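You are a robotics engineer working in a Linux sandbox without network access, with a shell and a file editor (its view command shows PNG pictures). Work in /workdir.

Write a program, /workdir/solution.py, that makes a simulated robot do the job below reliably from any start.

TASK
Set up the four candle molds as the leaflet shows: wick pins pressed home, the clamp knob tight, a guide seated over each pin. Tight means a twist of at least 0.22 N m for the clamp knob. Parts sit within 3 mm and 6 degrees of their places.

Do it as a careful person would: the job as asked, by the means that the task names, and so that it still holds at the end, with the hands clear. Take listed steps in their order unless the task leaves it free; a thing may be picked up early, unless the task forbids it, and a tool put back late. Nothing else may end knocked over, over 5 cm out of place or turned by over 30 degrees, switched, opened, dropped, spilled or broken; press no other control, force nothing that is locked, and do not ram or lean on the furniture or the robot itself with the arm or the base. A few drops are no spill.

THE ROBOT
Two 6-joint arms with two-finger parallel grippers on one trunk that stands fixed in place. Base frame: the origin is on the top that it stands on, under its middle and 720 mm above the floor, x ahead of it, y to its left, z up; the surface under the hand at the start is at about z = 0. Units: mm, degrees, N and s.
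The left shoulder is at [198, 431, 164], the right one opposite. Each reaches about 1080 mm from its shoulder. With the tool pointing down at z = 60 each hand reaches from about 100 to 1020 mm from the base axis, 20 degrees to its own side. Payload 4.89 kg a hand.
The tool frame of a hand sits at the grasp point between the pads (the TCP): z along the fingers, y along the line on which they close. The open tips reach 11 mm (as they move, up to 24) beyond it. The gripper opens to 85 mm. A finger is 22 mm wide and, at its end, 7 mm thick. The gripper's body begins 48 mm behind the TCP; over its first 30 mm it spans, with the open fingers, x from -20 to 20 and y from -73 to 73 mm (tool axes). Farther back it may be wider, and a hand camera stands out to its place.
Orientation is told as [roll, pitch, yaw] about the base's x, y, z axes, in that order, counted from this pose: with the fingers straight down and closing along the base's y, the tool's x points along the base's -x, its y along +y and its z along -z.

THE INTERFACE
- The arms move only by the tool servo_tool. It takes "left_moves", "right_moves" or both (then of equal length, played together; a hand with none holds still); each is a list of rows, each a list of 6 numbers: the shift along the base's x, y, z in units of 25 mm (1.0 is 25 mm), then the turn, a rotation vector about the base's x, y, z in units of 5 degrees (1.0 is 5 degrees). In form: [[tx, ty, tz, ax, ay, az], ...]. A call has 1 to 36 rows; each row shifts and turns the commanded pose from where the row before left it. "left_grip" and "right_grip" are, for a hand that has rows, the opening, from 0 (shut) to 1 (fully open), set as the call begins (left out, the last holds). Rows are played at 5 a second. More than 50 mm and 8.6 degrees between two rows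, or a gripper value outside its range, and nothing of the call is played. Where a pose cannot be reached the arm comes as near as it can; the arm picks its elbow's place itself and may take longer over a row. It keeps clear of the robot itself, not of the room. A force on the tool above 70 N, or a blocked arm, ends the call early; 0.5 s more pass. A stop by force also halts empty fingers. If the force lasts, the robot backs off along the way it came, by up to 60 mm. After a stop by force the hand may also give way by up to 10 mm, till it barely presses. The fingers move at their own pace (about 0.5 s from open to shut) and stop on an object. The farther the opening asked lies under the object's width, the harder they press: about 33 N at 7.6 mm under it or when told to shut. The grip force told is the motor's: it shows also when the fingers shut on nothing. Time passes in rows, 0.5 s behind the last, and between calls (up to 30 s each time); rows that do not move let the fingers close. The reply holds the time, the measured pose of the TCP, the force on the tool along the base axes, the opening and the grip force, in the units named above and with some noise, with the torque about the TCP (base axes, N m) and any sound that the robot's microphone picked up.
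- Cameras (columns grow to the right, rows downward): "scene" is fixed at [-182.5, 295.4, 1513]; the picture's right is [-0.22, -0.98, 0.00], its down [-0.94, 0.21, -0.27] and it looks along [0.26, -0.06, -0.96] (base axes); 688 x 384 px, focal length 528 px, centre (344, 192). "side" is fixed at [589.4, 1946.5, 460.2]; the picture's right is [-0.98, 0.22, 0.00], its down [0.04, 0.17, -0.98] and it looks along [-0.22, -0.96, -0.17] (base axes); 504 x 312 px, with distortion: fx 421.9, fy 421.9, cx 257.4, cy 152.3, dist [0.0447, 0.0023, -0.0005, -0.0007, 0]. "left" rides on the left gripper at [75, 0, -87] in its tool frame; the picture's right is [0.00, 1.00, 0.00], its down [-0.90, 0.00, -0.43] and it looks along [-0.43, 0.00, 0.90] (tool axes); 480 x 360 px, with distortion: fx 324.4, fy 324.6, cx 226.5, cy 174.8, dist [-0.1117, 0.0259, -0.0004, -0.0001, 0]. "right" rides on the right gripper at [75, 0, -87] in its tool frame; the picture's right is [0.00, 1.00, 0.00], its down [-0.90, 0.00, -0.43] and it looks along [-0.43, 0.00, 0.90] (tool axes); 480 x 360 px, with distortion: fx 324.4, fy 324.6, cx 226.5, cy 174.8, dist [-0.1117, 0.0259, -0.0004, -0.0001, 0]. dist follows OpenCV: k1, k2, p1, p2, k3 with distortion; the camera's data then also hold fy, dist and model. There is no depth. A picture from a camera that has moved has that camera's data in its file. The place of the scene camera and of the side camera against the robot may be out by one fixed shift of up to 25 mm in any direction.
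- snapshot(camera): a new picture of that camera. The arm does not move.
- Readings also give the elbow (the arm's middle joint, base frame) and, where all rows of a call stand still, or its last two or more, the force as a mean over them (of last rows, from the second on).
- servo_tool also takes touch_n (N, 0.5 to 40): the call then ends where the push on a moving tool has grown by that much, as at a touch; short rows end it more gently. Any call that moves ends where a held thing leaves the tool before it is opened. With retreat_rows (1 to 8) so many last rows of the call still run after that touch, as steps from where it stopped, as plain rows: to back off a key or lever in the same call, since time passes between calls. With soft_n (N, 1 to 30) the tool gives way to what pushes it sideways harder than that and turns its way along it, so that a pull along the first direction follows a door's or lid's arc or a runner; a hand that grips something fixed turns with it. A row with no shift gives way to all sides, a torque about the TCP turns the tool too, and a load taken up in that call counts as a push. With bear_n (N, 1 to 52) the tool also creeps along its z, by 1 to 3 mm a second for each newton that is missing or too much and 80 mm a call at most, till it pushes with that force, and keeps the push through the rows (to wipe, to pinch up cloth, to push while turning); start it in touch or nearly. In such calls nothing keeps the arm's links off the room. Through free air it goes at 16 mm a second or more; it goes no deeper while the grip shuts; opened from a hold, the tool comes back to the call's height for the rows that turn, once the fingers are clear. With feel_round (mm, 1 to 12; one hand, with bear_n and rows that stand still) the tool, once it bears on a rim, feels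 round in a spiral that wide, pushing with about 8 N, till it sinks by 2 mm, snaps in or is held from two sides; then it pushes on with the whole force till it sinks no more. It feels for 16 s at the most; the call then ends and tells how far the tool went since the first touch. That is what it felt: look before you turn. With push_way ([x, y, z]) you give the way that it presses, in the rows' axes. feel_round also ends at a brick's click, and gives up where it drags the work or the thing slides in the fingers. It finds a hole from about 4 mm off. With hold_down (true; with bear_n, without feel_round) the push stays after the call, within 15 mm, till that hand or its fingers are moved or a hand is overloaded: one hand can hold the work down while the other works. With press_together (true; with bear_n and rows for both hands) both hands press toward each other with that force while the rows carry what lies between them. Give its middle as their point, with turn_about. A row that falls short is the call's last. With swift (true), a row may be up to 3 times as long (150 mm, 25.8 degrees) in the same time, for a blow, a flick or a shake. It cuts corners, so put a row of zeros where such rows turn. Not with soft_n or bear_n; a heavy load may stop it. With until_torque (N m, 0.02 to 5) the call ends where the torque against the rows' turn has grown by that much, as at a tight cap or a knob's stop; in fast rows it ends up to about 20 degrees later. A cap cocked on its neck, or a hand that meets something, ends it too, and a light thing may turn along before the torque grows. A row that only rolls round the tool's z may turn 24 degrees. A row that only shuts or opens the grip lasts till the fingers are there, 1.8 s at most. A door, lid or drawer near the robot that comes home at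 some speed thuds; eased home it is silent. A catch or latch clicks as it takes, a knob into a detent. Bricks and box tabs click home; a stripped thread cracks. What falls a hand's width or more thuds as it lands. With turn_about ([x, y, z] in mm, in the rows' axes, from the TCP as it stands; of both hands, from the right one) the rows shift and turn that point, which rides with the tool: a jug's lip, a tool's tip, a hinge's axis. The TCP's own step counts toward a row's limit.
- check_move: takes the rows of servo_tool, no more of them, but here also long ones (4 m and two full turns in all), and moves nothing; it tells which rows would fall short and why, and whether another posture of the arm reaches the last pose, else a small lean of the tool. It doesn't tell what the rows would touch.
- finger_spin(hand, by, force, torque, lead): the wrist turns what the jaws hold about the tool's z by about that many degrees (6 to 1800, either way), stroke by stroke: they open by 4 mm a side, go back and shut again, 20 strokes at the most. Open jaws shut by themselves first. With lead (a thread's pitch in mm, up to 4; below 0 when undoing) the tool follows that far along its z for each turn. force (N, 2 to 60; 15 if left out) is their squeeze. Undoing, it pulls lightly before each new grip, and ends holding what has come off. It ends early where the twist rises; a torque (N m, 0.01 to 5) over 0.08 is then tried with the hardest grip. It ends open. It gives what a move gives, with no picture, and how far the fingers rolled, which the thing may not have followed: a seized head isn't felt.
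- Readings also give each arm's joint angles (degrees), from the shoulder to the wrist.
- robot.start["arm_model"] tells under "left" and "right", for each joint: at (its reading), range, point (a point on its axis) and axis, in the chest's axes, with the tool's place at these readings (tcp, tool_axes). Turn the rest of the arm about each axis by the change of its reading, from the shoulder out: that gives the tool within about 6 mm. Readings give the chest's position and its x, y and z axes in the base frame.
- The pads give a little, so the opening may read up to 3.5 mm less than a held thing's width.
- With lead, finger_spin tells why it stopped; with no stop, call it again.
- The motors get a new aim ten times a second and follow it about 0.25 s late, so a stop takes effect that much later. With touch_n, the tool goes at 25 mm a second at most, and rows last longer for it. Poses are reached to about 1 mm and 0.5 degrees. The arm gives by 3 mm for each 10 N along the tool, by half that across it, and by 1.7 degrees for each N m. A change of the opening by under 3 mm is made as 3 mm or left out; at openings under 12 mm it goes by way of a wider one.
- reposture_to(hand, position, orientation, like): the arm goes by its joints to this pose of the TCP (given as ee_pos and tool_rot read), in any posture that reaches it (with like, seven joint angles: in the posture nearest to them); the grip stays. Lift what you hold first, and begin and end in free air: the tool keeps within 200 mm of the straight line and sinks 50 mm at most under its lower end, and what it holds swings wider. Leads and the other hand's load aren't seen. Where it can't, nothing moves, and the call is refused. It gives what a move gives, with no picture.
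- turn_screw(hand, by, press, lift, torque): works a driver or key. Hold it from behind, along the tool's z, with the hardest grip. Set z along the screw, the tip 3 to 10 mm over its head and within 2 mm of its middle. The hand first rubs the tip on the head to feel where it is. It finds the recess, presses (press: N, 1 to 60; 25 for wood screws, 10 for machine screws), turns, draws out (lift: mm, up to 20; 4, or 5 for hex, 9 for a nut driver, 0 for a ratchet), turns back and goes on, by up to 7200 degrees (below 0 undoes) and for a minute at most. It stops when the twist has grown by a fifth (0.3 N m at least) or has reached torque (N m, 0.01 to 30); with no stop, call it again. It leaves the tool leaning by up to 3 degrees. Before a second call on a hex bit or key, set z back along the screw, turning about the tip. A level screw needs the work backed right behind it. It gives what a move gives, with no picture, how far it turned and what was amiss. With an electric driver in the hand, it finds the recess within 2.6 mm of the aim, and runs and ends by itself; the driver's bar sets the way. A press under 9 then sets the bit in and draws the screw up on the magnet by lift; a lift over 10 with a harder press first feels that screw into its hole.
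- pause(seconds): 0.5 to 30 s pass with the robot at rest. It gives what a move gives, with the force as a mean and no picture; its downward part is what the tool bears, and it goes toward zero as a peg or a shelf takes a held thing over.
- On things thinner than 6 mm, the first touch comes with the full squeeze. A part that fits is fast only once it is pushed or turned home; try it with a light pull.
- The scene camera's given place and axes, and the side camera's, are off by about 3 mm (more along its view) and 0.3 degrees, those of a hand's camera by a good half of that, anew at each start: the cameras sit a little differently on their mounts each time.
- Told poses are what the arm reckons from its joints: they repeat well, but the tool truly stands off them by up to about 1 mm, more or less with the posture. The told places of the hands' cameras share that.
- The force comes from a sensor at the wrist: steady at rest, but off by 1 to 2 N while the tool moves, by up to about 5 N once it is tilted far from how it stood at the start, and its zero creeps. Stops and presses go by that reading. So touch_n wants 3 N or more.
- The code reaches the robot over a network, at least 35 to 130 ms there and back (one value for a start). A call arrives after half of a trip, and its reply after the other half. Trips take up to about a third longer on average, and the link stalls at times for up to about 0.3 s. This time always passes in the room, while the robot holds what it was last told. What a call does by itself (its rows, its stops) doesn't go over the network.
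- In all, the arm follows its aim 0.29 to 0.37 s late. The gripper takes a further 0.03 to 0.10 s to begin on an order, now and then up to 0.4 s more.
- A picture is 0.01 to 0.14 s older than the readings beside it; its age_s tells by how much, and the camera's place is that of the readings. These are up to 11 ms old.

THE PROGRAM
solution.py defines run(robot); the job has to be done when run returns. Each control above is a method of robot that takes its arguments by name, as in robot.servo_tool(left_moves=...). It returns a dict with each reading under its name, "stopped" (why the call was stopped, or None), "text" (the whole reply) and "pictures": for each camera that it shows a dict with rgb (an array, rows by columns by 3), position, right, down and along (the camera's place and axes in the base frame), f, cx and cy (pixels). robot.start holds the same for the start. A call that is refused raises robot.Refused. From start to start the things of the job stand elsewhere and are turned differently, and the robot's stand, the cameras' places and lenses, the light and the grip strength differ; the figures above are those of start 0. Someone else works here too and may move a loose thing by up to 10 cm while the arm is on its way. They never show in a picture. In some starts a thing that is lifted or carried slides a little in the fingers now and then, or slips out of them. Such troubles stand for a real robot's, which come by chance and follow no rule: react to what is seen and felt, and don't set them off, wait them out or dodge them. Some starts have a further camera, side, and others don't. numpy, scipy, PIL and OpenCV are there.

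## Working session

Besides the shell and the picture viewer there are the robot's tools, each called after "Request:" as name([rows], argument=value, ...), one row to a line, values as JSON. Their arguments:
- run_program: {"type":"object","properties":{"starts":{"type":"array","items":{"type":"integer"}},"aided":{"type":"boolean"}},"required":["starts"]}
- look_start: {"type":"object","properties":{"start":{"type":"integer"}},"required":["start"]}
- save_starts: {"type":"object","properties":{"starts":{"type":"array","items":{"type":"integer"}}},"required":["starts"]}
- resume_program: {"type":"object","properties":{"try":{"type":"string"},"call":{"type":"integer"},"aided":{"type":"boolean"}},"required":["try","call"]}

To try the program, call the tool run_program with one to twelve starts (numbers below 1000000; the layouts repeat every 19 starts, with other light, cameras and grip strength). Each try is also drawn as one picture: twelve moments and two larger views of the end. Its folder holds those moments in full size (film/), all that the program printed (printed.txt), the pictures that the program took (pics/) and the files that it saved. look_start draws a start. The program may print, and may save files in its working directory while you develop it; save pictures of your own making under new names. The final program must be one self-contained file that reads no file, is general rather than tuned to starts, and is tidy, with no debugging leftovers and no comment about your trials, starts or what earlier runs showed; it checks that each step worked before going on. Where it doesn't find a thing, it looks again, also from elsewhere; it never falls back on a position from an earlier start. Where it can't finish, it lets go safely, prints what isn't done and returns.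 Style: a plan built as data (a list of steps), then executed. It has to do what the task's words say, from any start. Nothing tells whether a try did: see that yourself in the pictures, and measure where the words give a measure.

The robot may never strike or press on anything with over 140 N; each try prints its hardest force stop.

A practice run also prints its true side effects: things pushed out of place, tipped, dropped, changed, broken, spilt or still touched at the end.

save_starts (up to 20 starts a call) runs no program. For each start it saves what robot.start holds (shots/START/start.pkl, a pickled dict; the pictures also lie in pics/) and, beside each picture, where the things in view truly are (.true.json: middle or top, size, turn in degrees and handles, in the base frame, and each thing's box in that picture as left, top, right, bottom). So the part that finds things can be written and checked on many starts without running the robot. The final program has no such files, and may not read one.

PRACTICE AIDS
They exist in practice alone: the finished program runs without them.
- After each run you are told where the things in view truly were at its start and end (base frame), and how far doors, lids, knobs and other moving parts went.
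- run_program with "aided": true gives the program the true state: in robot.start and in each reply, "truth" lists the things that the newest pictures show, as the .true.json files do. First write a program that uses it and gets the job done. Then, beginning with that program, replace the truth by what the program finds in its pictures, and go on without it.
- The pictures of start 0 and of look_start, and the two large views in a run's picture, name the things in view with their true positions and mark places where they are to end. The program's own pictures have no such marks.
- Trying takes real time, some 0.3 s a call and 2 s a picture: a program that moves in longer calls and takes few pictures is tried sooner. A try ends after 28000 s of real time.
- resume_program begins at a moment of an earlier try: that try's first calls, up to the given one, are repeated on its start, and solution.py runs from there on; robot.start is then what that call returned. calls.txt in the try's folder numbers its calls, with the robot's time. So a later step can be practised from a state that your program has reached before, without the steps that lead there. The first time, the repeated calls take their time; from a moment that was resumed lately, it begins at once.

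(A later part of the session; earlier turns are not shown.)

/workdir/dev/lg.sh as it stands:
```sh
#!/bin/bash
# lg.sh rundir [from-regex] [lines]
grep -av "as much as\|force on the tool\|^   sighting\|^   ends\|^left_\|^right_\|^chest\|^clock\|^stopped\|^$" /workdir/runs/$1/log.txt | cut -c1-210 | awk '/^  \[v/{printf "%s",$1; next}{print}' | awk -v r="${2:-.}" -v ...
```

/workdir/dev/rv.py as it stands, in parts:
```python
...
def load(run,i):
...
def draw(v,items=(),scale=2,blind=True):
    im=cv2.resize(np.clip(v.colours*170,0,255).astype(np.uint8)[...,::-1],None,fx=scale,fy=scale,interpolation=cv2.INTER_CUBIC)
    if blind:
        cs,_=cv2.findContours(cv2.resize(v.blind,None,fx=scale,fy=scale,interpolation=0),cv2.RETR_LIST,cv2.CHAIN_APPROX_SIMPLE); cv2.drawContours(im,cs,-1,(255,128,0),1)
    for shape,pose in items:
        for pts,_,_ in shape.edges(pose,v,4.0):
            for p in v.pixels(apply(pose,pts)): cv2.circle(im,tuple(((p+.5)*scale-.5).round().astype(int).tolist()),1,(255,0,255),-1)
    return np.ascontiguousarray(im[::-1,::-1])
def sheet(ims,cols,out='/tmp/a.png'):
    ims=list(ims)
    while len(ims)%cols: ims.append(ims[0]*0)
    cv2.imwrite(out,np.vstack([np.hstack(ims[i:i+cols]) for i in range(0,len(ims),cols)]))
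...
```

Request:
run_program(starts=[20,21,22,23,24,25,27,28,32,34,35,36])

```text
start 20: the program ran to its end; ended at 1180 s after 452 calls; force stops 0; side effects: none; picture: runs/026_start20/film.png
truly, at the start (base frame, mm): mold base middle [393.0, -41.0, 62.0], turned -71.0 degrees; rubber seal middle [497.0, 318.0, 12.0], turned -162.0 degrees; mold tube middle [178.0, 41.0, 38.0], turned 72.0 degrees; pin guide middle [474.0, -252.0, 10.0], turned 150.0 degrees; rubber seal middle [316.0, 163.0, 12.0], turned -102.0 degrees; mold tube middle [72.0, 133.0, 38.0], turned -57.0 degrees; pin guide middle [495.0, -320.0, 10.0], turned 84.0 degrees; rubber seal middle [92.0, 286.0, 12.0], turned 107.0 degrees; mold tube middle [296.0, 251.0, 38.0], turned 123.0 degrees; pin guide middle [350.0, -225.0, 10.0], turned 28.0 degrees; rubber seal middle [217.0, 348.0, 12.0], turned 15.0 degrees; mold tube middle [273.0, 505.0, 38.0], turned -100.0 degrees; pin guide middle [90.0, -100.0, 10.0], turned 38.0 degrees; clamp plate middle [263.0, -395.0, 12.0], turned -65.0 degrees; wick pin middle [213.0, -128.0, 63.0], turned -85.0 degrees; wick pin middle [217.0, -168.0, 63.0], turned -85.0 degrees
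truly, at the end (base frame, mm): mold base middle [392.0, -41.0, 62.0], turned -71.0 degrees; rubber seal middle [339.0, -16.0, 23.0], turned -112.0 degrees; mold tube middle [418.0, 12.0, 63.0], turned 47.0 degrees; pin guide middle [367.0, -95.0, 103.0], turned -25.0 degrees; rubber seal middle [418.0, 12.0, 23.0], turned 39.0 degrees; mold tube middle [367.0, -96.0, 63.0], turned 52.0 degrees; pin guide middle [446.0, -68.0, 103.0], turned -116.0 degrees; rubber seal middle [446.0, -67.0, 23.0], turned 22.0 degrees; mold tube middle [339.0, -16.0, 63.0], turned -173.0 degrees; pin guide middle [418.0, 13.0, 103.0], turned -26.0 degrees; rubber seal middle [367.0, -96.0, 23.0], turned -41.0 degrees; mold tube middle [446.0, -67.0, 63.0], turned 173.0 degrees; pin guide middle [339.0, -16.0, 103.0], turned -116.0 degrees; clamp plate middle [392.0, -42.0, 101.0], turned 20.0 degrees; wick pin middle [418.0, 12.0, 74.0], turned 103.0 degrees; wick pin middle [339.0, -16.0, 74.0], turned -3.0 degrees
The four molds are set up.

start 21: the program ran to its end; ended at 828 s after 340 calls; force stops 0; side effects: none; picture: runs/026_start21/film.png
truly, at the start (base frame, mm): mold base middle [309.0, 125.0, 62.0], turned 90.0 degrees; rubber seal middle [435.0, 478.0, 12.0], turned 169.0 degrees; mold tube middle [196.0, 316.0, 38.0], turned -34.0 degrees; pin guide middle [143.0, -32.0, 10.0], turned 156.0 degrees; rubber seal middle [391.0, 294.0, 12.0], turned -28.0 degrees; mold tube middle [231.0, 451.0, 38.0], turned 82.0 degrees; pin guide middle [427.0, -178.0, 10.0], turned 10.0 degrees; rubber seal middle [80.0, 184.0, 12.0], turned -12.0 degrees; mold tube middle [326.0, 527.0, 38.0], turned 175.0 degrees; pin guide middle [179.0,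 135.0, 10.0], turned -65.0 degrees; rubber seal middle [197.0, 542.0, 12.0], turned 149.0 degrees; mold tube middle [291.0, 258.0, 38.0], turned -87.0 degrees; pin guide middle [182.0, -193.0, 10.0], turned -143.0 degrees; clamp plate middle [417.0, -336.0, 12.0], turned -174.0 degrees; wick pin middle [261.0, -63.0, 63.0], turned -69.0 degrees; wick pin middle [275.0, -100.0, 63.0], turned -69.0 degrees
truly, at the end (base frame, mm): mold base middle [309.0, 125.0, 62.0], turned 90.0 degrees; rubber seal middle [267.0, 83.0, 24.0], turned -131.0 degrees; mold tube middle [196.0, 316.0, 38.0], turned -34.0 degrees; pin guide middle [143.0, -32.0, 10.0], turned 156.0 degrees; rubber seal middle [351.0, 168.0, 24.0], turned 63.0 degrees; mold tube middle [231.0, 451.0, 38.0], turned 82.0 degrees; pin guide middle [427.0, -178.0, 10.0], turned 10.0 degrees; rubber seal middle [266.0, 167.0, 24.0], turned -147.0 degrees; mold tube middle [326.0, 527.0, 38.0], turned 175.0 degrees; pin guide middle [179.0, 135.0, 10.0], turned -65.0 degrees; rubber seal middle [351.0, 83.0, 24.0], turned -141.0 degrees; mold tube middle [291.0, 258.0, 38.0], turned -87.0 degrees; pin guide middle [182.0, -193.0, 10.0], turned -143.0 degrees; clamp plate middle [417.0, -336.0, 12.0], turned -174.0 degrees; wick pin middle [351.0, 168.0, 75.0], turned 38.0 degrees; wick pin middle [272.0, -101.0, 63.0], turned -62.0 degrees
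press home wick pin 2: the wick pin has left the right hand
find the parts: not found: wick pin
find the parts: not found: wick pin
find the parts: not found: wick pin
Not done: find the parts; press home wick pin 2; press home wick pin 3; press home wick pin 4; stand tube 1; stand tube 2; stand tube 3; stand tube 4; lay on the clamp plate; put on the clamp knob; seat guide 1; seat guide 2; seat guide 3; seat guide 4

start 22: the program ran to its end; ended at 327 s after 139 calls; force stops 1, the hardest at 70 N; side effects: none; picture: runs/026_start22/film.png
truly, at the start (base frame, mm): mold base middle [275.0, 107.0, 62.0], turned -87.0 degrees; rubber seal middle [451.0, 367.0, 12.0], turned 92.0 degrees; mold tube middle [416.0, 261.0, 38.0], turned -87.0 degrees; pin guide middle [147.0, -36.0, 10.0], turned -120.0 degrees; rubber seal middle [62.0, 192.0, 12.0], turned 93.0 degrees; mold tube middle [316.0, 485.0, 38.0], turned -101.0 degrees; pin guide middle [526.0, -287.0, 10.0], turned 5.0 degrees; rubber seal middle [5.0, 290.0, 12.0], turned 124.0 degrees; mold tube middle [262.0, 377.0, 38.0], turned 17.0 degrees; pin guide middle [405.0, -41.0, 10.0], turned -157.0 degrees; rubber seal middle [530.0, 429.0, 12.0], turned -67.0 degrees; mold tube middle [256.0, 260.0, 38.0], turned 2.0 degrees; pin guide middle [426.0, 153.0, 10.0], turned -142.0 degrees; clamp plate middle [254.0, -344.0, 12.0], turned 1.0 degrees; wick pin middle [308.0, -72.0, 63.0], turned -99.0 degrees; wick pin middle [301.0, -111.0, 63.0], turned -99.0 degrees
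truly, at the end (base frame, mm): mold base middle [275.0, 107.0, 62.0], turned -87.0 degrees; rubber seal middle [451.0, 367.0, 12.0], turned 92.0 degrees; mold tube middle [416.0, 261.0, 38.0], turned -87.0 degrees; pin guide middle [147.0, -36.0, 10.0], turned -120.0 degrees; rubber seal middle [62.0, 192.0, 12.0], turned 93.0 degrees; mold tube middle [316.0, 485.0, 38.0], turned -101.0 degrees; pin guide middle [526.0, -287.0, 10.0], turned 5.0 degrees; rubber seal middle [5.0, 290.0, 12.0], turned 124.0 degrees; mold tube middle [262.0, 377.0, 38.0], turned 17.0 degrees; pin guide middle [405.0, -41.0, 10.0], turned -157.0 degrees; rubber seal middle [530.0, 429.0, 12.0], turned -67.0 degrees; mold tube middle [256.0, 260.0, 38.0], turned 2.0 degrees; pin guide middle [426.0, 153.0, 10.0], turned -142.0 degrees; clamp plate middle [254.0, -344.0, 12.0], turned 1.0 degrees; wick pin middle [308.0, -72.0, 63.0], turned -99.0 degrees; wick pin middle [301.0, -111.0, 63.0], turned -99.0 degrees
find the parts: not found: leaflet
find the parts: not found: leaflet
find the parts: not found: leaflet
The right hand is not clear: the right arm was stopped: stopped in row 17 (right hand): the force on the tool passed its limit at 70 N (the readings are from after the stop); the commanded pose is now the measured one
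Not done: find the parts; check the right camera; check the left camera; seat seal 1; seat seal 2; seat seal 3; seat seal 4; press home wick pin 1; press home wick pin 2; press home wick pin 3; press home wick pin 4; stand tube 1; stand tube 2; stand tube 3; stand tube 4; lay on the clamp plate; put on the clamp knob; seat guide 1; seat guide 2; seat guide 3; seat guide 4

start 23: the program ran to its end; ended at 1193 s after 442 calls; force stops 0; side effects: none; picture: runs/026_start23/film.png
truly, at the start (base frame, mm): mold base middle [275.0, 200.0, 62.0], turned -90.0 degrees; rubber seal middle [180.0, 477.0, 12.0], turned 155.0 degrees; mold tube middle [132.0, 228.0, 38.0], turned -64.0 degrees; pin guide middle [328.0, 3.0, 10.0], turned -164.0 degrees; rubber seal middle [207.0, 370.0, 12.0], turned 58.0 degrees; mold tube middle [314.0, 371.0, 38.0], turned 85.0 degrees; pin guide middle [80.0, 135.0, 10.0], turned 79.0 degrees; rubber seal middle [387.0, 650.0, 12.0], turned -150.0 degrees; mold tube middle [412.0, 279.0, 38.0], turned -68.0 degrees; pin guide middle [328.0, -98.0, 10.0], turned -27.0 degrees; rubber seal middle [307.0, 520.0, 12.0], turned -159.0 degrees; mold tube middle [411.0, 384.0, 38.0], turned -153.0 degrees; pin guide middle [536.0, -25.0, 10.0], turned 127.0 degrees; clamp plate middle [216.0, -254.0, 12.0], turned -85.0 degrees; clamp knob middle [427.0, 1.0, 13.0], turned 155.0 degrees; pin rack middle [217.0, 5.0, 18.0], turned -100.0 degrees
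truly, at the end (base frame, mm): mold base middle [275.0, 200.0, 62.0], turned -90.0 degrees; rubber seal middle [317.0, 158.0, 23.0], turned -114.0 degrees; mold tube middle [233.0, 242.0, 63.0], turned -178.0 degrees; pin guide middle [317.0, 242.0, 103.0], turned 135.0 degrees; rubber seal middle [317.0, 242.0, 23.0], turned 119.0 degrees; mold tube middle [232.0, 158.0, 63.0], turned 147.0 degrees; pin guide middle [233.0, 242.0, 103.0], turned -135.0 degrees; rubber seal middle [232.0, 158.0, 23.0], turned -135.0 degrees; mold tube middle [317.0, 242.0, 63.0], turned -157.0 degrees; pin guide middle [232.0, 158.0, 103.0], turned -45.0 degrees; rubber seal middle [232.0, 243.0, 23.0], turned 157.0 degrees; mold tube middle [317.0, 157.0, 63.0], turned -123.0 degrees; pin guide middle [317.0, 158.0, 103.0], turned -135.0 degrees; clamp plate middle [275.0, 200.0, 101.0], turned 0.0 degrees; wick pin middle [233.0, 242.0, 74.0], turned -21.0 degrees; wick pin middle [232.0, 158.0, 74.0], turned -114.0 degrees
The four molds are set up.

start 24: the program ran to its end; ended at 735 s after 311 calls; force stops 0; side effects: none; picture: runs/026_start24/film.png
truly, at the start (base frame, mm): mold base middle [275.0, 200.0, 62.0], turned -90.0 degrees; rubber seal middle [402.0, 52.0, 12.0], turned -120.0 degrees; mold tube middle [121.0, 306.0, 38.0], turned -112.0 degrees; pin guide middle [29.0, 90.0, 10.0], turned -131.0 degrees; rubber seal middle [182.0, 427.0, 12.0], turned 16.0 degrees; mold tube middle [445.0, 486.0, 38.0], turned -28.0 degrees; pin guide middle [426.0, 187.0, 10.0], turned 35.0 degrees; rubber seal middle [272.0, 578.0, 12.0], turned 46.0 degrees; mold tube middle [410.0, 638.0, 38.0], turned 16.0 degrees; pin guide middle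 [201.0, 348.0, 10.0], turned -22.0 degrees; rubber seal middle [143.0, 513.0, 12.0], turned -16.0 degrees; mold tube middle [303.0, 438.0, 38.0], turned -121.0 degrees; pin guide middle [471.0, -113.0, 10.0], turned -76.0 degrees; clamp plate middle [98.0, -216.0, 12.0], turned -178.0 degrees; wick pin middle [257.0, 57.0, 63.0], turned -67.0 degrees; wick pin middle [272.0, 20.0, 63.0], turned -67.0 degrees
truly, at the end (base frame, mm): mold base middle [275.0, 200.0, 62.0], turned -90.0 degrees; rubber seal middle [317.0, 242.0, 24.0], turned 16.0 degrees; mold tube middle [121.0, 306.0, 38.0], turned -112.0 degrees; pin guide middle [29.0, 90.0, 10.0], turned -131.0 degrees; rubber seal middle [317.0, 158.0, 24.0], turned 165.0 degrees; mold tube middle [445.0, 486.0, 38.0], turned -28.0 degrees; pin guide middle [426.0, 187.0, 10.0], turned 35.0 degrees; rubber seal middle [233.0, 243.0, 24.0], turned 78.0 degrees; mold tube middle [410.0, 638.0, 38.0], turned 16.0 degrees; pin guide middle [201.0, 348.0, 10.0], turned -22.0 degrees; rubber seal middle [232.0, 158.0, 24.0], turned -15.0 degrees; mold tube middle [361.0, 389.0, 38.0], turned -136.0 degrees; pin guide middle [471.0, -113.0, 10.0], turned -76.0 degrees; clamp plate middle [98.0, -216.0, 12.0], turned -178.0 degrees; wick pin middle [257.0, 57.0, 63.0], turned -67.0 degrees; wick pin middle [272.0, 20.0, 63.0], turned -67.0 degrees
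find the parts: not found: clamp plate
seat seal 2: the rubber seal is not where it was
seat seal 4: the rubber seal has left the left hand
find the parts: not found: rubber seal
find the parts: not found: rubber seal
Not done: find the parts; seat seal 4; press home wick pin 1; press home wick pin 2; press home wick pin 3; press home wick pin 4; stand tube 1; stand tube 2; stand tube 3; stand tube 4; lay on the clamp plate; put on the clamp knob; seat guide 1; seat guide 2; seat guide 3; seat guide 4

start 25: the program ran to its end; ended at 368 s after 140 calls; force stops 1, the hardest at 82 N; side effects: none; picture: runs/026_start25/film.png
truly, at the start (base frame, mm): mold base middle [270.0, 192.0, 62.0], turned -83.0 degrees; rubber seal middle [90.0, 233.0, 12.0], turned 50.0 degrees; mold tube middle [320.0, 455.0, 38.0], turned 9.0 degrees; pin guide middle [70.0, 92.0, 10.0], turned 116.0 degrees; rubber seal middle [340.0, 612.0, 12.0], turned -115.0 degrees; mold tube middle [446.0, 195.0, 38.0], turned -117.0 degrees; pin guide middle [382.0, 23.0, 10.0], turned 100.0 degrees; rubber seal middle [296.0, 365.0, 12.0], turned 86.0 degrees; mold tube middle [430.0, 524.0, 38.0], turned 150.0 degrees; pin guide middle [213.0, 362.0, 10.0], turned -48.0 degrees; rubber seal middle [233.0, 518.0, 12.0], turned -70.0 degrees; mold tube middle [83.0, 550.0, 38.0], turned -42.0 degrees; pin guide middle [436.0, -10.0, 10.0], turned 53.0 degrees; clamp plate middle [403.0, -256.0, 12.0], turned -17.0 degrees; clamp knob middle [436.0, 63.0, 13.0], turned -58.0 degrees; pillar candle middle [690.0, -300.0, 60.0], turned -90.0 degrees
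truly, at the end (base frame, mm): mold base middle [270.0, 192.0, 62.0], turned -83.0 degrees; rubber seal middle [223.0, 229.0, 24.0], turned 162.0 degrees; mold tube middle [322.0, 443.0, 38.0], turned 17.0 degrees; pin guide middle [70.0, 92.0, 10.0], turned 116.0 degrees; rubber seal middle [233.0, 145.0, 24.0], turned -32.0 degrees; mold tube middle [446.0, 195.0, 38.0], turned -117.0 degrees; pin guide middle [382.0, 23.0, 10.0], turned 100.0 degrees; rubber seal middle [307.0, 239.0, 24.0], turned -147.0 degrees; mold tube middle [437.0, 528.0, 38.0], turned 148.0 degrees; pin guide middle [213.0, 362.0, 10.0], turned -48.0 degrees; rubber seal middle [386.0, 519.0, 12.0], turned -29.0 degrees; mold tube middle [83.0, 550.0, 38.0], turned -42.0 degrees; pin guide middle [436.0, -10.0, 10.0], turned 53.0 degrees; clamp plate middle [403.0, -256.0, 12.0], turned -17.0 degrees; clamp knob middle [436.0, 63.0, 13.0], turned -58.0 degrees; pillar candle middle [650.0, -410.0, 60.0], turned -73.0 degrees
seat seal 3: the rubber seal is not where it was
seat seal 4: the rubber seal has left the left hand
seat seal 4: the rubber seal is not where it was
seat seal 4: the rubber seal is not where it was
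seat seal 4: the rubber seal is not where it was
seat seal 4: the rubber seal is not where it was
Not done: seat seal 4; press home wick pin 1; press home wick pin 2; press home wick pin 3; press home wick pin 4; stand tube 1; stand tube 2; stand tube 3; stand tube 4; lay on the clamp plate; put on the clamp knob; seat guide 1; seat guide 2; seat guide 3; seat guide 4

start 27: the program ran to its end; ended at 681 s after 304 calls; force stops 0; side effects: none; picture: runs/026_start27/film.png
truly, at the start (base frame, mm): mold base middle [362.0, 0.0, 62.0], turned 179.0 degrees; rubber seal middle [106.0, 160.0, 12.0], turned 137.0 degrees; mold tube middle [274.0, 140.0, 38.0], turned -97.0 degrees; pin guide middle [330.0, -295.0, 10.0], turned 137.0 degrees; rubber seal middle [180.0, 41.0, 12.0], turned 116.0 degrees; mold tube middle [398.0, 179.0, 38.0], turned -91.0 degrees; pin guide middle [312.0, -167.0, 10.0], turned -117.0 degrees; rubber seal middle [179.0, 282.0, 12.0], turned -110.0 degrees; mold tube middle [314.0, 273.0, 38.0], turned 155.0 degrees; pin guide middle [201.0, -46.0, 10.0], turned 168.0 degrees; rubber seal middle [201.0, 435.0, 12.0], turned -98.0 degrees; mold tube middle [362.0, 442.0, 38.0], turned 97.0 degrees; pin guide middle [381.0, -214.0, 10.0], turned 142.0 degrees; clamp plate middle [265.0, -448.0, 12.0], turned 23.0 degrees; wick pin middle [142.0, -126.0, 63.0], turned -73.0 degrees; wick pin middle [154.0, -164.0, 63.0], turned -73.0 degrees
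truly, at the end (base frame, mm): mold base middle [362.0, 0.0, 62.0], turned 179.0 degrees; rubber seal middle [321.0, 43.0, 24.0], turned -116.0 degrees; mold tube middle [274.0, 140.0, 38.0], turned -97.0 degrees; pin guide middle [330.0, -295.0, 10.0], turned 137.0 degrees; rubber seal middle [405.0, 41.0, 24.0], turned -95.0 degrees; mold tube middle [398.0, 179.0, 38.0], turned -91.0 degrees; pin guide middle [312.0, -167.0, 10.0], turned -117.0 degrees; rubber seal middle [319.0, -41.0, 24.0], turned -157.0 degrees; mold tube middle [314.0, 273.0, 38.0], turned 155.0 degrees; pin guide middle [201.0, -46.0, 10.0], turned 168.0 degrees; rubber seal middle [324.0, 462.0, 26.0], turned -5.0 degrees; mold tube middle [365.0, 441.0, 38.0], turned 95.0 degrees; pin guide middle [381.0, -214.0, 10.0], turned 142.0 degrees; clamp plate middle [265.0, -448.0, 12.0], turned 23.0 degrees; wick pin middle [142.0, -126.0, 63.0], turned -73.0 degrees; wick pin middle [154.0, -164.0, 63.0], turned -73.0 degrees
seat seal 4: the rubber seal has left the left hand
find the parts: not found: rubber seal
find the parts: not found: rubber seal
find the parts: not found: rubber seal
Not done: find the parts; seat seal 4; press home wick pin 1; press home wick pin 2; press home wick pin 3; press home wick pin 4; stand tube 1; stand tube 2; stand tube 3; stand tube 4; lay on the clamp plate; put on the clamp knob; seat guide 1; seat guide 2; seat guide 3; seat guide 4

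start 28: the program ran to its end; ended at 1280 s after 509 calls; force stops 0; side effects: none; picture: runs/026_start28/film.png
truly, at the start (base frame, mm): mold base middle [275.0, 200.0, 62.0], turned -90.0 degrees; rubber seal middle [464.0, 94.0, 12.0], turned 83.0 degrees; mold tube middle [116.0, 600.0, 38.0], turned -79.0 degrees; pin guide middle [141.0, -115.0, 10.0], turned -62.0 degrees; rubber seal middle [214.0, 443.0, 12.0], turned -8.0 degrees; mold tube middle [134.0, 255.0, 38.0], turned -95.0 degrees; pin guide middle [72.0, 155.0, 10.0], turned -165.0 degrees; rubber seal middle [342.0, 533.0, 12.0], turned 97.0 degrees; mold tube middle [301.0, 447.0, 38.0], turned -152.0 degrees; pin guide middle [439.0, 285.0, 10.0], turned 174.0 degrees; rubber seal middle [317.0, 684.0, 12.0], turned -116.0 degrees; mold tube middle [415.0, 362.0, 38.0], turned 103.0 degrees; pin guide middle [587.0, -41.0, 10.0], turned -75.0 degrees; clamp plate middle [203.0, -273.0, 12.0], turned 167.0 degrees; wick pin middle [256.0, 55.0, 63.0], turned -79.0 degrees; wick pin middle [271.0, -24.0, 63.0], turned -79.0 degrees
truly, at the end (base frame, mm): mold base middle [275.0, 200.0, 62.0], turned -90.0 degrees; rubber seal middle [317.0, 242.0, 23.0], turned -158.0 degrees; mold tube middle [317.0, 158.0, 63.0], turned -17.0 degrees; pin guide middle [232.0, 158.0, 103.0], turned 135.0 degrees; rubber seal middle [317.0, 158.0, 23.0], turned 83.0 degrees; mold tube middle [232.0, 159.0, 63.0], turned 27.0 degrees; pin guide middle [233.0, 243.0, 103.0], turned -135.0 degrees; rubber seal middle [233.0, 243.0, 23.0], turned 126.0 degrees; mold tube middle [233.0, 243.0, 63.0], turned -122.0 degrees; pin guide middle [318.0, 243.0, 103.0], turned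 134.0 degrees; rubber seal middle [232.0, 158.0, 23.0], turned -102.0 degrees; mold tube middle [317.0, 243.0, 63.0], turned 0.0 degrees; pin guide middle [317.0, 158.0, 103.0], turned 45.0 degrees; clamp plate middle [275.0, 201.0, 101.0], turned 180.0 degrees; wick pin middle [317.0, 243.0, 74.0], turned 66.0 degrees; wick pin middle [232.0, 158.0, 74.0], turned -115.0 degrees
The four molds are set up.

start 32: the program ran to its end; ended at 417 s after 166 calls; force stops 0; side effects: none; picture: runs/026_start32/film.png
truly, at the start (base frame, mm): mold base middle [196.0, 124.0, 62.0], turned 178.0 degrees; rubber seal middle [199.0, 411.0, 12.0], turned 10.0 degrees; mold tube middle [459.0, 336.0, 38.0], turned -76.0 degrees; pin guide middle [415.0, -298.0, 10.0], turned 93.0 degrees; rubber seal middle [92.0, 271.0, 12.0], turned -93.0 degrees; mold tube middle [357.0, 7.0, 38.0], turned -89.0 degrees; pin guide middle [330.0, 180.0, 10.0], turned 51.0 degrees; rubber seal middle [205.0, 319.0, 12.0], turned -124.0 degrees; mold tube middle [360.0, 345.0, 38.0], turned -88.0 degrees; pin guide middle [332.0, 249.0, 10.0], turned 45.0 degrees; rubber seal middle [274.0, 614.0, 12.0], turned 13.0 degrees; mold tube middle [295.0, 430.0, 38.0], turned -87.0 degrees; pin guide middle [470.0, 180.0, 10.0], turned -39.0 degrees; clamp plate middle [204.0, -287.0, 12.0], turned 160.0 degrees; clamp knob middle [404.0, -147.0, 13.0], turned -167.0 degrees; pin rack middle [233.0, -66.0, 18.0], turned -74.0 degrees
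truly, at the end (base frame, mm): mold base middle [196.0, 124.0, 62.0], turned 178.0 degrees; rubber seal middle [199.0, 411.0, 12.0], turned 10.0 degrees; mold tube middle [459.0, 336.0, 38.0], turned -76.0 degrees; pin guide middle [415.0, -298.0, 10.0], turned 93.0 degrees; rubber seal middle [155.0, 167.0, 24.0], turned 101.0 degrees; mold tube middle [357.0, 7.0, 38.0], turned -89.0 degrees; pin guide middle [330.0, 180.0, 10.0], turned 51.0 degrees; rubber seal middle [239.0, 164.0, 24.0], turned -36.0 degrees; mold tube middle [360.0, 345.0, 38.0], turned -88.0 degrees; pin guide middle [332.0, 249.0, 10.0], turned 45.0 degrees; rubber seal middle [152.0, 82.0, 24.0], turned 42.0 degrees; mold tube middle [295.0, 430.0, 38.0], turned -87.0 degrees; pin guide middle [470.0, 180.0, 10.0], turned -39.0 degrees; clamp plate middle [204.0, -287.0, 12.0], turned 160.0 degrees; clamp knob middle [404.0, -147.0, 13.0], turned -167.0 degrees; pillar candle middle [650.0, -510.0, 60.0], turned -73.0 degrees
seat seal 4: the fingers met something beside the rubber seal
seat seal 4: the fingers met something beside the rubber seal
seat seal 4: the fingers met something beside the rubber seal
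seat seal 4: the fingers met something beside the rubber seal
seat seal 4: the fingers met something beside the rubber seal
Not done: seat seal 4; press home wick pin 1; press home wick pin 2; press home wick pin 3; press home wick pin 4; stand tube 1; stand tube 2; stand tube 3; stand tube 4; lay on the clamp plate; put on the clamp knob; seat guide 1; seat guide 2; seat guide 3; seat guide 4

start 34: the program ran to its end; ended at 572 s after 212 calls; force stops 0; side effects: none; picture: runs/026_start34/film.png
truly, at the start (base frame, mm): mold base middle [271.0, -11.0, 62.0], turned -87.0 degrees; rubber seal middle [254.0, 149.0, 12.0], turned -21.0 degrees; mold tube middle [362.0, 318.0, 38.0], turned -103.0 degrees; pin guide middle [372.0, 145.0, 10.0], turned -13.0 degrees; rubber seal middle [93.0, 221.0, 12.0], turned -166.0 degrees; mold tube middle [363.0, 228.0, 38.0], turned -116.0 degrees; pin guide middle [404.0, -159.0, 10.0], turned -30.0 degrees; rubber seal middle [188.0, 310.0, 12.0], turned 16.0 degrees; mold tube middle [450.0, 103.0, 38.0], turned -175.0 degrees; pin guide middle [210.0, -147.0, 10.0], turned 27.0 degrees; rubber seal middle [279.0, 458.0, 12.0], turned 157.0 degrees; mold tube middle [449.0, 348.0, 38.0], turned 47.0 degrees; pin guide middle [451.0, -63.0, 10.0], turned 159.0 degrees; clamp plate middle [289.0, -372.0, 12.0], turned 31.0 degrees; wick pin middle [131.0, -82.0, 63.0], turned -88.0 degrees; wick pin middle [132.0, -122.0, 63.0], turned -88.0 degrees
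truly, at the end (base frame, mm): mold base middle [271.0, -11.0, 62.0], turned -87.0 degrees; rubber seal middle [310.0, 33.0, 26.0], turned 114.0 degrees; mold tube middle [362.0, 318.0, 38.0], turned -103.0 degrees; pin guide middle [372.0, 145.0, 10.0], turned -13.0 degrees; rubber seal middle [93.0, 221.0, 12.0], turned -166.0 degrees; mold tube middle [363.0, 228.0, 38.0], turned -116.0 degrees; pin guide middle [404.0, -159.0, 10.0], turned -30.0 degrees; rubber seal middle [188.0, 310.0, 12.0], turned 16.0 degrees; mold tube middle [450.0, 103.0, 38.0], turned -175.0 degrees; pin guide middle [210.0, -147.0, 10.0], turned 27.0 degrees; rubber seal middle [279.0, 458.0, 12.0], turned 157.0 degrees; mold tube middle [449.0, 348.0, 38.0], turned 47.0 degrees; pin guide middle [451.0, -63.0, 10.0], turned 159.0 degrees; clamp plate middle [289.0, -372.0, 12.0], turned 31.0 degrees; wick pin middle [131.0, -82.0, 63.0], turned -88.0 degrees; wick pin middle [132.0, -122.0, 63.0], turned -88.0 degrees
seat seal 1: the rubber seal has left the left hand
find the parts: not found: rubber seal
find the parts: not found: rubber seal
find the parts: not found: rubber seal
Not done: find the parts; seat seal 1; seat seal 2; seat seal 3; seat seal 4; press home wick pin 1; press home wick pin 2; press home wick pin 3; press home wick pin 4; stand tube 1; stand tube 2; stand tube 3; stand tube 4; lay on the clamp plate; put on the clamp knob; seat guide 1; seat guide 2; seat guide 3; seat guide 4

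start 35: the program ran to its end; ended at 1176 s after 446 calls; force stops 0; side effects: none; picture: runs/026_start35/film.png
truly, at the start (base frame, mm): mold base middle [218.0, -88.0, 62.0], turned -91.0 degrees; rubber seal middle [360.0, -44.0, 12.0], turned -166.0 degrees; mold tube middle [220.0, 65.0, 38.0], turned -48.0 degrees; pin guide middle [173.0, -287.0, 10.0], turned -26.0 degrees; rubber seal middle [188.0, 198.0, 12.0], turned 44.0 degrees; mold tube middle [66.0, 118.0, 38.0], turned 150.0 degrees; pin guide middle [303.0, -480.0, 10.0], turned -158.0 degrees; rubber seal middle [281.0, 300.0, 12.0], turned -72.0 degrees; mold tube middle [324.0, 67.0, 38.0], turned -121.0 degrees; pin guide middle [405.0, -164.0, 10.0], turned -173.0 degrees; rubber seal middle [412.0, 106.0, 12.0], turned 156.0 degrees; mold tube middle [192.0, 323.0, 38.0], turned -146.0 degrees; pin guide middle [443.0, -43.0, 10.0], turned 166.0 degrees; clamp plate middle [481.0, -469.0, 12.0], turned -126.0 degrees; wick pin middle [283.0, -238.0, 63.0], turned -90.0 degrees; wick pin middle [283.0, -278.0, 63.0], turned -90.0 degrees
truly, at the end (base frame, mm): mold base middle [217.0, -88.0, 62.0], turned -91.0 degrees; rubber seal middle [176.0, -45.0, 23.0], turned 104.0 degrees; mold tube middle [175.0, -46.0, 63.0], turned -3.0 degrees; pin guide middle [258.0, -131.0, 103.0], turned 43.0 degrees; rubber seal middle [174.0, -130.0, 23.0], turned 148.0 degrees; mold tube middle [257.0, -131.0, 63.0], turned -151.0 degrees; pin guide middle [258.0, -47.0, 103.0], turned -46.0 degrees; rubber seal middle [259.0, -47.0, 23.0], turned -14.0 degrees; mold tube middle [173.0, -129.0, 63.0], turned -62.0 degrees; pin guide middle [175.0, -45.0, 103.0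], turned 44.0 degrees; rubber seal middle [258.0, -131.0, 23.0], turned 153.0 degrees; mold tube middle [259.0, -47.0, 63.0], turned 108.0 degrees; pin guide middle [174.0, -129.0, 103.0], turned -46.0 degrees; clamp plate middle [217.0, -88.0, 101.0], turned -91.0 degrees; wick pin middle [176.0, -45.0, 74.0], turned 110.0 degrees; wick pin middle [174.0, -130.0, 74.0], turned 67.0 degrees
The four molds are set up.

start 36: the program ran to its end; ended at 155 s after 55 calls; force stops 0; side effects: none; picture: runs/026_start36/film.png
truly, at the start (base frame, mm): mold base middle [395.0, 135.0, 62.0], turned -89.0 degrees; rubber seal middle [296.0, 427.0, 12.0], turned 155.0 degrees; mold tube middle [249.0, 116.0, 38.0], turned 79.0 degrees; pin guide middle [306.0, -196.0, 10.0], turned -173.0 degrees; rubber seal middle [122.0, 158.0, 12.0], turned -23.0 degrees; mold tube middle [233.0, 279.0, 38.0], turned 132.0 degrees; pin guide middle [459.0, -251.0, 10.0], turned 114.0 degrees; rubber seal middle [135.0, 255.0, 12.0], turned 143.0 degrees; mold tube middle [183.0, 388.0, 38.0], turned 152.0 degrees; pin guide middle [110.0, 42.0, 10.0], turned -58.0 degrees; rubber seal middle [375.0, 280.0, 12.0], turned -54.0 degrees; mold tube middle [223.0, 592.0, 38.0], turned -106.0 degrees; pin guide middle [375.0, -111.0, 10.0], turned 116.0 degrees; clamp plate middle [126.0, -229.0, 12.0], turned -108.0 degrees; wick pin middle [230.0, 27.0, 63.0], turned -87.0 degrees; wick pin middle [232.0, -13.0, 63.0], turned -87.0 degrees
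truly, at the end (base frame, mm): mold base middle [395.0, 135.0, 62.0], turned -89.0 degrees; rubber seal middle [296.0, 427.0, 12.0], turned 155.0 degrees; mold tube middle [249.0, 116.0, 38.0], turned 79.0 degrees; pin guide middle [306.0, -196.0, 10.0], turned -173.0 degrees; rubber seal middle [122.0, 158.0, 12.0], turned -23.0 degrees; mold tube middle [233.0, 279.0, 38.0], turned 132.0 degrees; pin guide middle [459.0, -251.0, 10.0], turned 114.0 degrees; rubber seal middle [135.0, 255.0, 12.0], turned 143.0 degrees; mold tube middle [183.0, 388.0, 38.0], turned 152.0 degrees; pin guide middle [110.0, 42.0, 10.0], turned -58.0 degrees; rubber seal middle [375.0, 280.0, 12.0], turned -54.0 degrees; mold tube middle [223.0, 592.0, 38.0], turned -106.0 degrees; pin guide middle [375.0, -111.0, 10.0], turned 116.0 degrees; clamp plate middle [126.0, -229.0, 12.0], turned -108.0 degrees; wick pin middle [230.0, 27.0, 63.0], turned -87.0 degrees; wick pin middle [232.0, -13.0, 63.0], turned -87.0 degrees
find the parts: not found: clamp plate, clamp knob, pin guide, pin guide, pin guide
find the parts: not found: clamp plate, clamp knob, pin guide, pin guide, pin guide
find the parts: not found: clamp plate, clamp knob, pin guide, pin guide, pin guide
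Not done: find the parts; check the right camera; check the left camera; seat seal 1; seat seal 2; seat seal 3; seat seal 4; press home wick pin 1; press home wick pin 2; press home wick pin 3; press home wick pin 4; stand tube 1; stand tube 2; stand tube 3; stand tube 4; lay on the clamp plate; put on the clamp knob; seat guide 1; seat guide 2; seat guide 3; seat guide 4
```

```bash
cd /workdir; cat dev/rv.py; for s in 21 24 25 27 34; do echo "--- $s"; grep -an "left the\|SOUND" runs/026_start$s/log.txt | cut -c1-260; done
```

```text
# saved views of a run
import sys; sys.path.insert(0,'/workdir/dev')
from off import *
import glob
class Snap(Rb):
    offline=True
    def snapshot(s,camera): return {'pictures':{camera:s.picture}}
def load(run,i):
    d=pickle.load(open(f'/workdir/runs/{run}/v{i:03d}.pkl','rb')); n=int(run.split('start')[1])
    pic=dict(d['picture']); pic['rgb']=cv2.imdecode(pic['rgb'],1)
    r=Snap(n); r.picture=pic; b=Bench(r); st=d['state']; restore(b,st)
    for a,s in zip(b.arms,st['arms']):
        a.pose=a.aim=s['pose']; a.opening=s['opening']; a.tint=s['tint']; a.mount=s['mount']; a.grip=s['grip']; a.calibrated=s['calibrated']
        a.held=None if s['held'] is None else b.things[s['held']]
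        if a.held: a.hold=min((h for r_ in a.held.kind.rests for h in r_.holds),key=lambda h:sum(getattr(h,k)!=v for k,v in s['hold'].items() if hasattr(h,k)))
    arm=b.arms[d['arm']=='right']; v=b.look(arm); v.rgb=pic['rgb']
    return b,arm,v
def views(run,idx): return [load(run,i)[2] for i in idx]
def draw(v,items=(),scale=2,blind=True):
    im=cv2.resize(np.clip(v.colours*170,0,255).astype(np.uint8)[...,::-1],None,fx=scale,fy=scale,interpolation=cv2.INTER_CUBIC)
    if blind:
        cs,_=cv2.findContours(cv2.resize(v.blind,None,fx=scale,fy=scale,interpolation=0),cv2.RETR_LIST,cv2.CHAIN_APPROX_SIMPLE); cv2.drawContours(im,cs,-1,(255,128,0),1)
    for shape,pose in items:
        for pts,_,_ in shape.edges(pose,v,4.0):
            for p in v.pixels(apply(pose,pts)): cv2.circle(im,tuple(((p+.5)*scale-.5).round().astype(int).tolist()),1,(255,0,255),-1)
    return np.ascontiguousarray(im[::-1,::-1])
def sheet(ims,cols,out='/tmp/a.png'):
    ims=list(ims)
    while len(ims)%cols: ims.append(ims[0]*0)
    cv2.imwrite(out,np.vstack([np.hstack(ims[i:i+cols]) for i in range(0,len(ims),cols)]))
def ortho(vs,z=0,xs=(-100,820),ys=(-1000,1000),pitch=3):
    P=plane(shift(z=z),np.arange(xs[1],xs[0],-pitch),np.arange(ys[1],ys[0],-pitch)); tot=np.zeros(P.shape,np.float32); w=np.zeros(P.shape[:2],np.float32)
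    for v in vs:
        loc=v.local(P); px=v.lens(loc); k=v.shows(px)*(loc[...,2]>0)*((np.maximum(v.eye[2]-z,0)/length(loc))**10+.002)
        tot+=k[...,None]*v.read(v.colours,px); w+=k
    return np.clip(tot/(w[...,None]+1e-9)*170,0,255).astype(np.uint8)[...,::-1].copy()
--- 21
168:   SOUND ['heard: snap'] 386.3
177:   stop right stopped in row 6 (right hand): the held thing left the tool; the commanded pose is now the 0.0 (273.1 -102.1 211.5 | 0.0 0.0 140.0) [-0.3  0.2 -1.1] 406.6
178:!! press home wick pin 2: the wick pin has left the right hand
--- 24
241:   stop left stopped in row 2 (left hand): the held thing left the tool; the commanded pose is now the  42.8 (316.4 158.2 52.0 | 0.1 -0.3 105.3) [ 0.1 -0.1  0.3] 448.3
242:!! seat seal 4: the rubber seal has left the left hand
--- 25
170:!! seat seal 4: the rubber seal has left the left hand
--- 27
160:   stop left stopped in row 15 (left hand): the held thing left the tool; the commanded pose is now the 42.9 (328.2 386.7 177.6 | -0.1 30.1 -30.3) [-1.2  1.   0. ] 280.3
161:   SOUND ['heard: thud'] 280.3
162:!! seat seal 4: the rubber seal has left the left hand
--- 34
106:   stop left stopped in row 36 (left hand): the held thing left the tool; the commanded pose is now the 43.1 (310.7 33.3 121.1 | -0.5 -0.5 -132.0) [ 0.  -0.6  0.4] 154.2
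107:   SOUND ['heard: thud'] 154.2
108:!! seat seal 1: the rubber seal has left the left hand
```

```bash
cd /workdir; for s in 21 24 25 27 34; do echo "--- $s"; n=$(dev/lg.sh 026_start$s | grep -an "has left the" | head -1 | cut -d: -f1); dev/lg.sh 026_start$s | sed -n "$((n-9)),$((n+4))p"; done
```

```text
--- 21
[v037  sight mold base (-0.3 -0.5 0.0 | 0.0 0.0 -0.2) 0.96 0.62
   SOUND ['heard: snap'] 386.3
  lowered -1.3 False [0.3 1.3] [-1.9 -4.7 31.1] 3.1
== press home wick pin 2 390 real 549 cpu 22
take wick pin right (274.0 -101.1 74.0 | 0.0 0.0 140.4) 390.5
[v038  sight pin rack (-0.4 0.4 0.0 | 0.0 0.0 -0.1) 0.97 0.88
[v039  sight pin rack (-0.1 -0.0 0.0 | 0.0 0.0 -0.1) 0.97 0.64
  closed 3.1 26.4 [-0.63 -0.46 -0.27]
   stop right stopped in row 6 (right hand): the held thing left the tool; the commanded pose is now the 0.0 (273.1 -102.1 211.5 | 0.0 0.0 140.0) [-0.3  0.2 -1.1] 406.6
!! press home wick pin 2: the wick pin has left the right hand
== find the parts 407 real 567 cpu 23
[v040  looked right 1 lost: ['wick pin'] False
[v041  looked right 2 lost: ['wick pin'] False
[v042  looked right 3 lost: ['wick pin'] False
--- 24
  closed 48.0 22.2 [-0.55 -0.83  2.52]
set aside (345.0 480.0 0.0 | 0.0 0.0 105.0)
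take rubber seal left (344.8 480.0 28.3 | 0.0 0.0 59.9) 415.0
[v044  sight rubber seal (-2.1 1.1 0.0 | 0.0 0.0 -0.0) 0.94 1.0
[v045  sight rubber seal (0.3 -0.1 0.0 | 0.0 0.0 -0.0) 0.92 1.0
  closed 48.0 22.1 [-0.61 -0.29  2.74]
[v046  in hand (-0.5 -0.1 0.0 | -0.0 0.0 0.0) 1.0 free (-0.6 -0.1 0.1 | 0.0 0.3 0.4) 1.0 48.0
  sight mold base (0.6 -0.0 0.0 | 0.0 0.0 0.0) 0.85 0.42
   stop left stopped in row 2 (left hand): the held thing left the tool; the commanded pose is now the  42.8 (316.4 158.2 52.0 | 0.1 -0.3 105.3) [ 0.1 -0.1  0.3] 448.3
!! seat seal 4: the rubber seal has left the left hand
== find the parts 448 real 613 cpu 41
[v047  looked left 1 lost: ['rubber seal'] False
[v048  looked left 2 lost: ['rubber seal'] False
[v049  looked left 3 lost: ['rubber seal'] False
--- 25
  lowered 0.2 True [ 0.3 -0.1] [1.5 1.4 1.1] 48.8
[v032  sight mold base (0.2 0.1 0.0 | 0.0 0.0 -0.0) 0.95 0.62
  inspect rubber seal (-0.9 0.4 1.2 | 0.0 0.0 -0.0) 1.0 1.0
== seat seal 4 283 real 384 cpu 24
take rubber seal left (236.0 518.7 28.8 | 0.0 15.0 15.0) 282.6
[v033  sight rubber seal (0.5 0.4 0.0 | 0.0 0.0 0.0) 1.0 1.0
[v034  sight rubber seal (0.2 0.2 0.0 | 0.0 0.0 0.0) 0.95 1.0
  closed 48.8 21.7 [0.07 0.13 3.16]
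set aside (345.0 480.0 0.0 | 0.0 0.0 -30.0)
!! seat seal 4: the rubber seal has left the left hand
== find the parts 304 real 412 cpu 26
[v035  looked left 1 lost: [] False
== seat seal 4 308 real 421 cpu 28
take rubber seal left (385.8 519.2 28.3 | 0.0 0.0 14.8) 308.1
--- 27
  inspect rubber seal (-0.4 -0.7 1.3 | 0.0 0.0 -0.0) 1.0 1.0
== seat seal 4 256 real 361 cpu 20
take rubber seal left (208.5 431.4 27.2 | 0.0 30.0 -30.0) 214.4
[v029  sight rubber seal (-0.2 -0.1 0.0 | 0.0 0.0 0.0) 1.0 1.0
[v030  sight rubber seal (-0.2 0.0 0.0 | 0.0 0.0 0.0) 1.0 1.0
  closed 47.1 13.8 [-1.35  0.05  1.78]
set aside (375.0 345.0 0.0 | -0.0 0.0 -0.0)
   stop left stopped in row 15 (left hand): the held thing left the tool; the commanded pose is now the 42.9 (328.2 386.7 177.6 | -0.1 30.1 -30.3) [-1.2  1.   0. ] 280.3
   SOUND ['heard: thud'] 280.3
!! seat seal 4: the rubber seal has left the left hand
== find the parts 280 real 392 cpu 21
[v031  looked left 1 lost: ['rubber seal'] False
[v032  looked left 2 lost: ['rubber seal'] False
[v033  looked left 3 lost: ['rubber seal'] False
--- 34
== check the left camera 76 real 111 cpu 15
[v012[v013[v014[v015[v016  mount left 5 (1.4 1.9 -0.6 | 0.0 -0.1 -0.0) (271.3 -10.9 0.0 | 0.0 0.0 2.9) 1.0
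== seat seal 1 119 real 162 cpu 16
take rubber seal left (255.1 148.9 28.3 | 0.0 0.0 105.0) 119.3
[v017  sight rubber seal (-0.8 0.6 0.0 | 0.0 0.0 0.0) 1.0 1.0
[v018  sight rubber seal (-0.2 0.1 0.0 | 0.0 0.0 0.0) 0.99 1.0
  closed 48.4 19.8 [-1.49 -0.08  3.2 ]
   stop left stopped in row 36 (left hand): the held thing left the tool; the commanded pose is now the 43.1 (310.7 33.3 121.1 | -0.5 -0.5 -132.0) [ 0.  -0.6  0.4] 154.2
   SOUND ['heard: thud'] 154.2
!! seat seal 1: the rubber seal has left the left hand
== find the parts 154 real 218 cpu 17
[v019  looked left 1 lost: ['rubber seal'] False
[v020  looked left 2 lost: ['rubber seal'] False
[v021  looked left 3 lost: ['rubber seal'] False
```

```bash
cd /workdir/dev; cat > /tmp/v1.py <<'E'
import sys; sys.path.insert(0,'/workdir/dev')
from rv import *
lib.log=lambda *a,**k:None
ims=[draw(load(r,i)[2],scale=1,blind=False) for r,i in (('026_start21',40),('026_start24',47),('026_start25',35),('026_start27',31),('026_start34',19),('026_start25',36))]
sheet(ims,3)
E
OMP_NUM_THREADS=1 python3 /tmp/v1.py; ls ../runs/026_start21 | head -20; ls ../runs/026_start21/film
```

```text
calls.txt
film
film.png
log.txt
pics
printed.txt
solution.py
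v001.pkl
v002.pkl
v003.pkl
v004.pkl
v005.pkl
v006.pkl
v007.pkl
v008.pkl
v009.pkl
v010.pkl
v011.pkl
v012.pkl
v013.pkl
00_0s.png
01_27s.png
02_65s.png
03_114s.png
04_150s.png
05_192s.png
06_244s.png
07_313s.png
08_395s.png
09_558s.png
10_696s.png
11_828s.png
```

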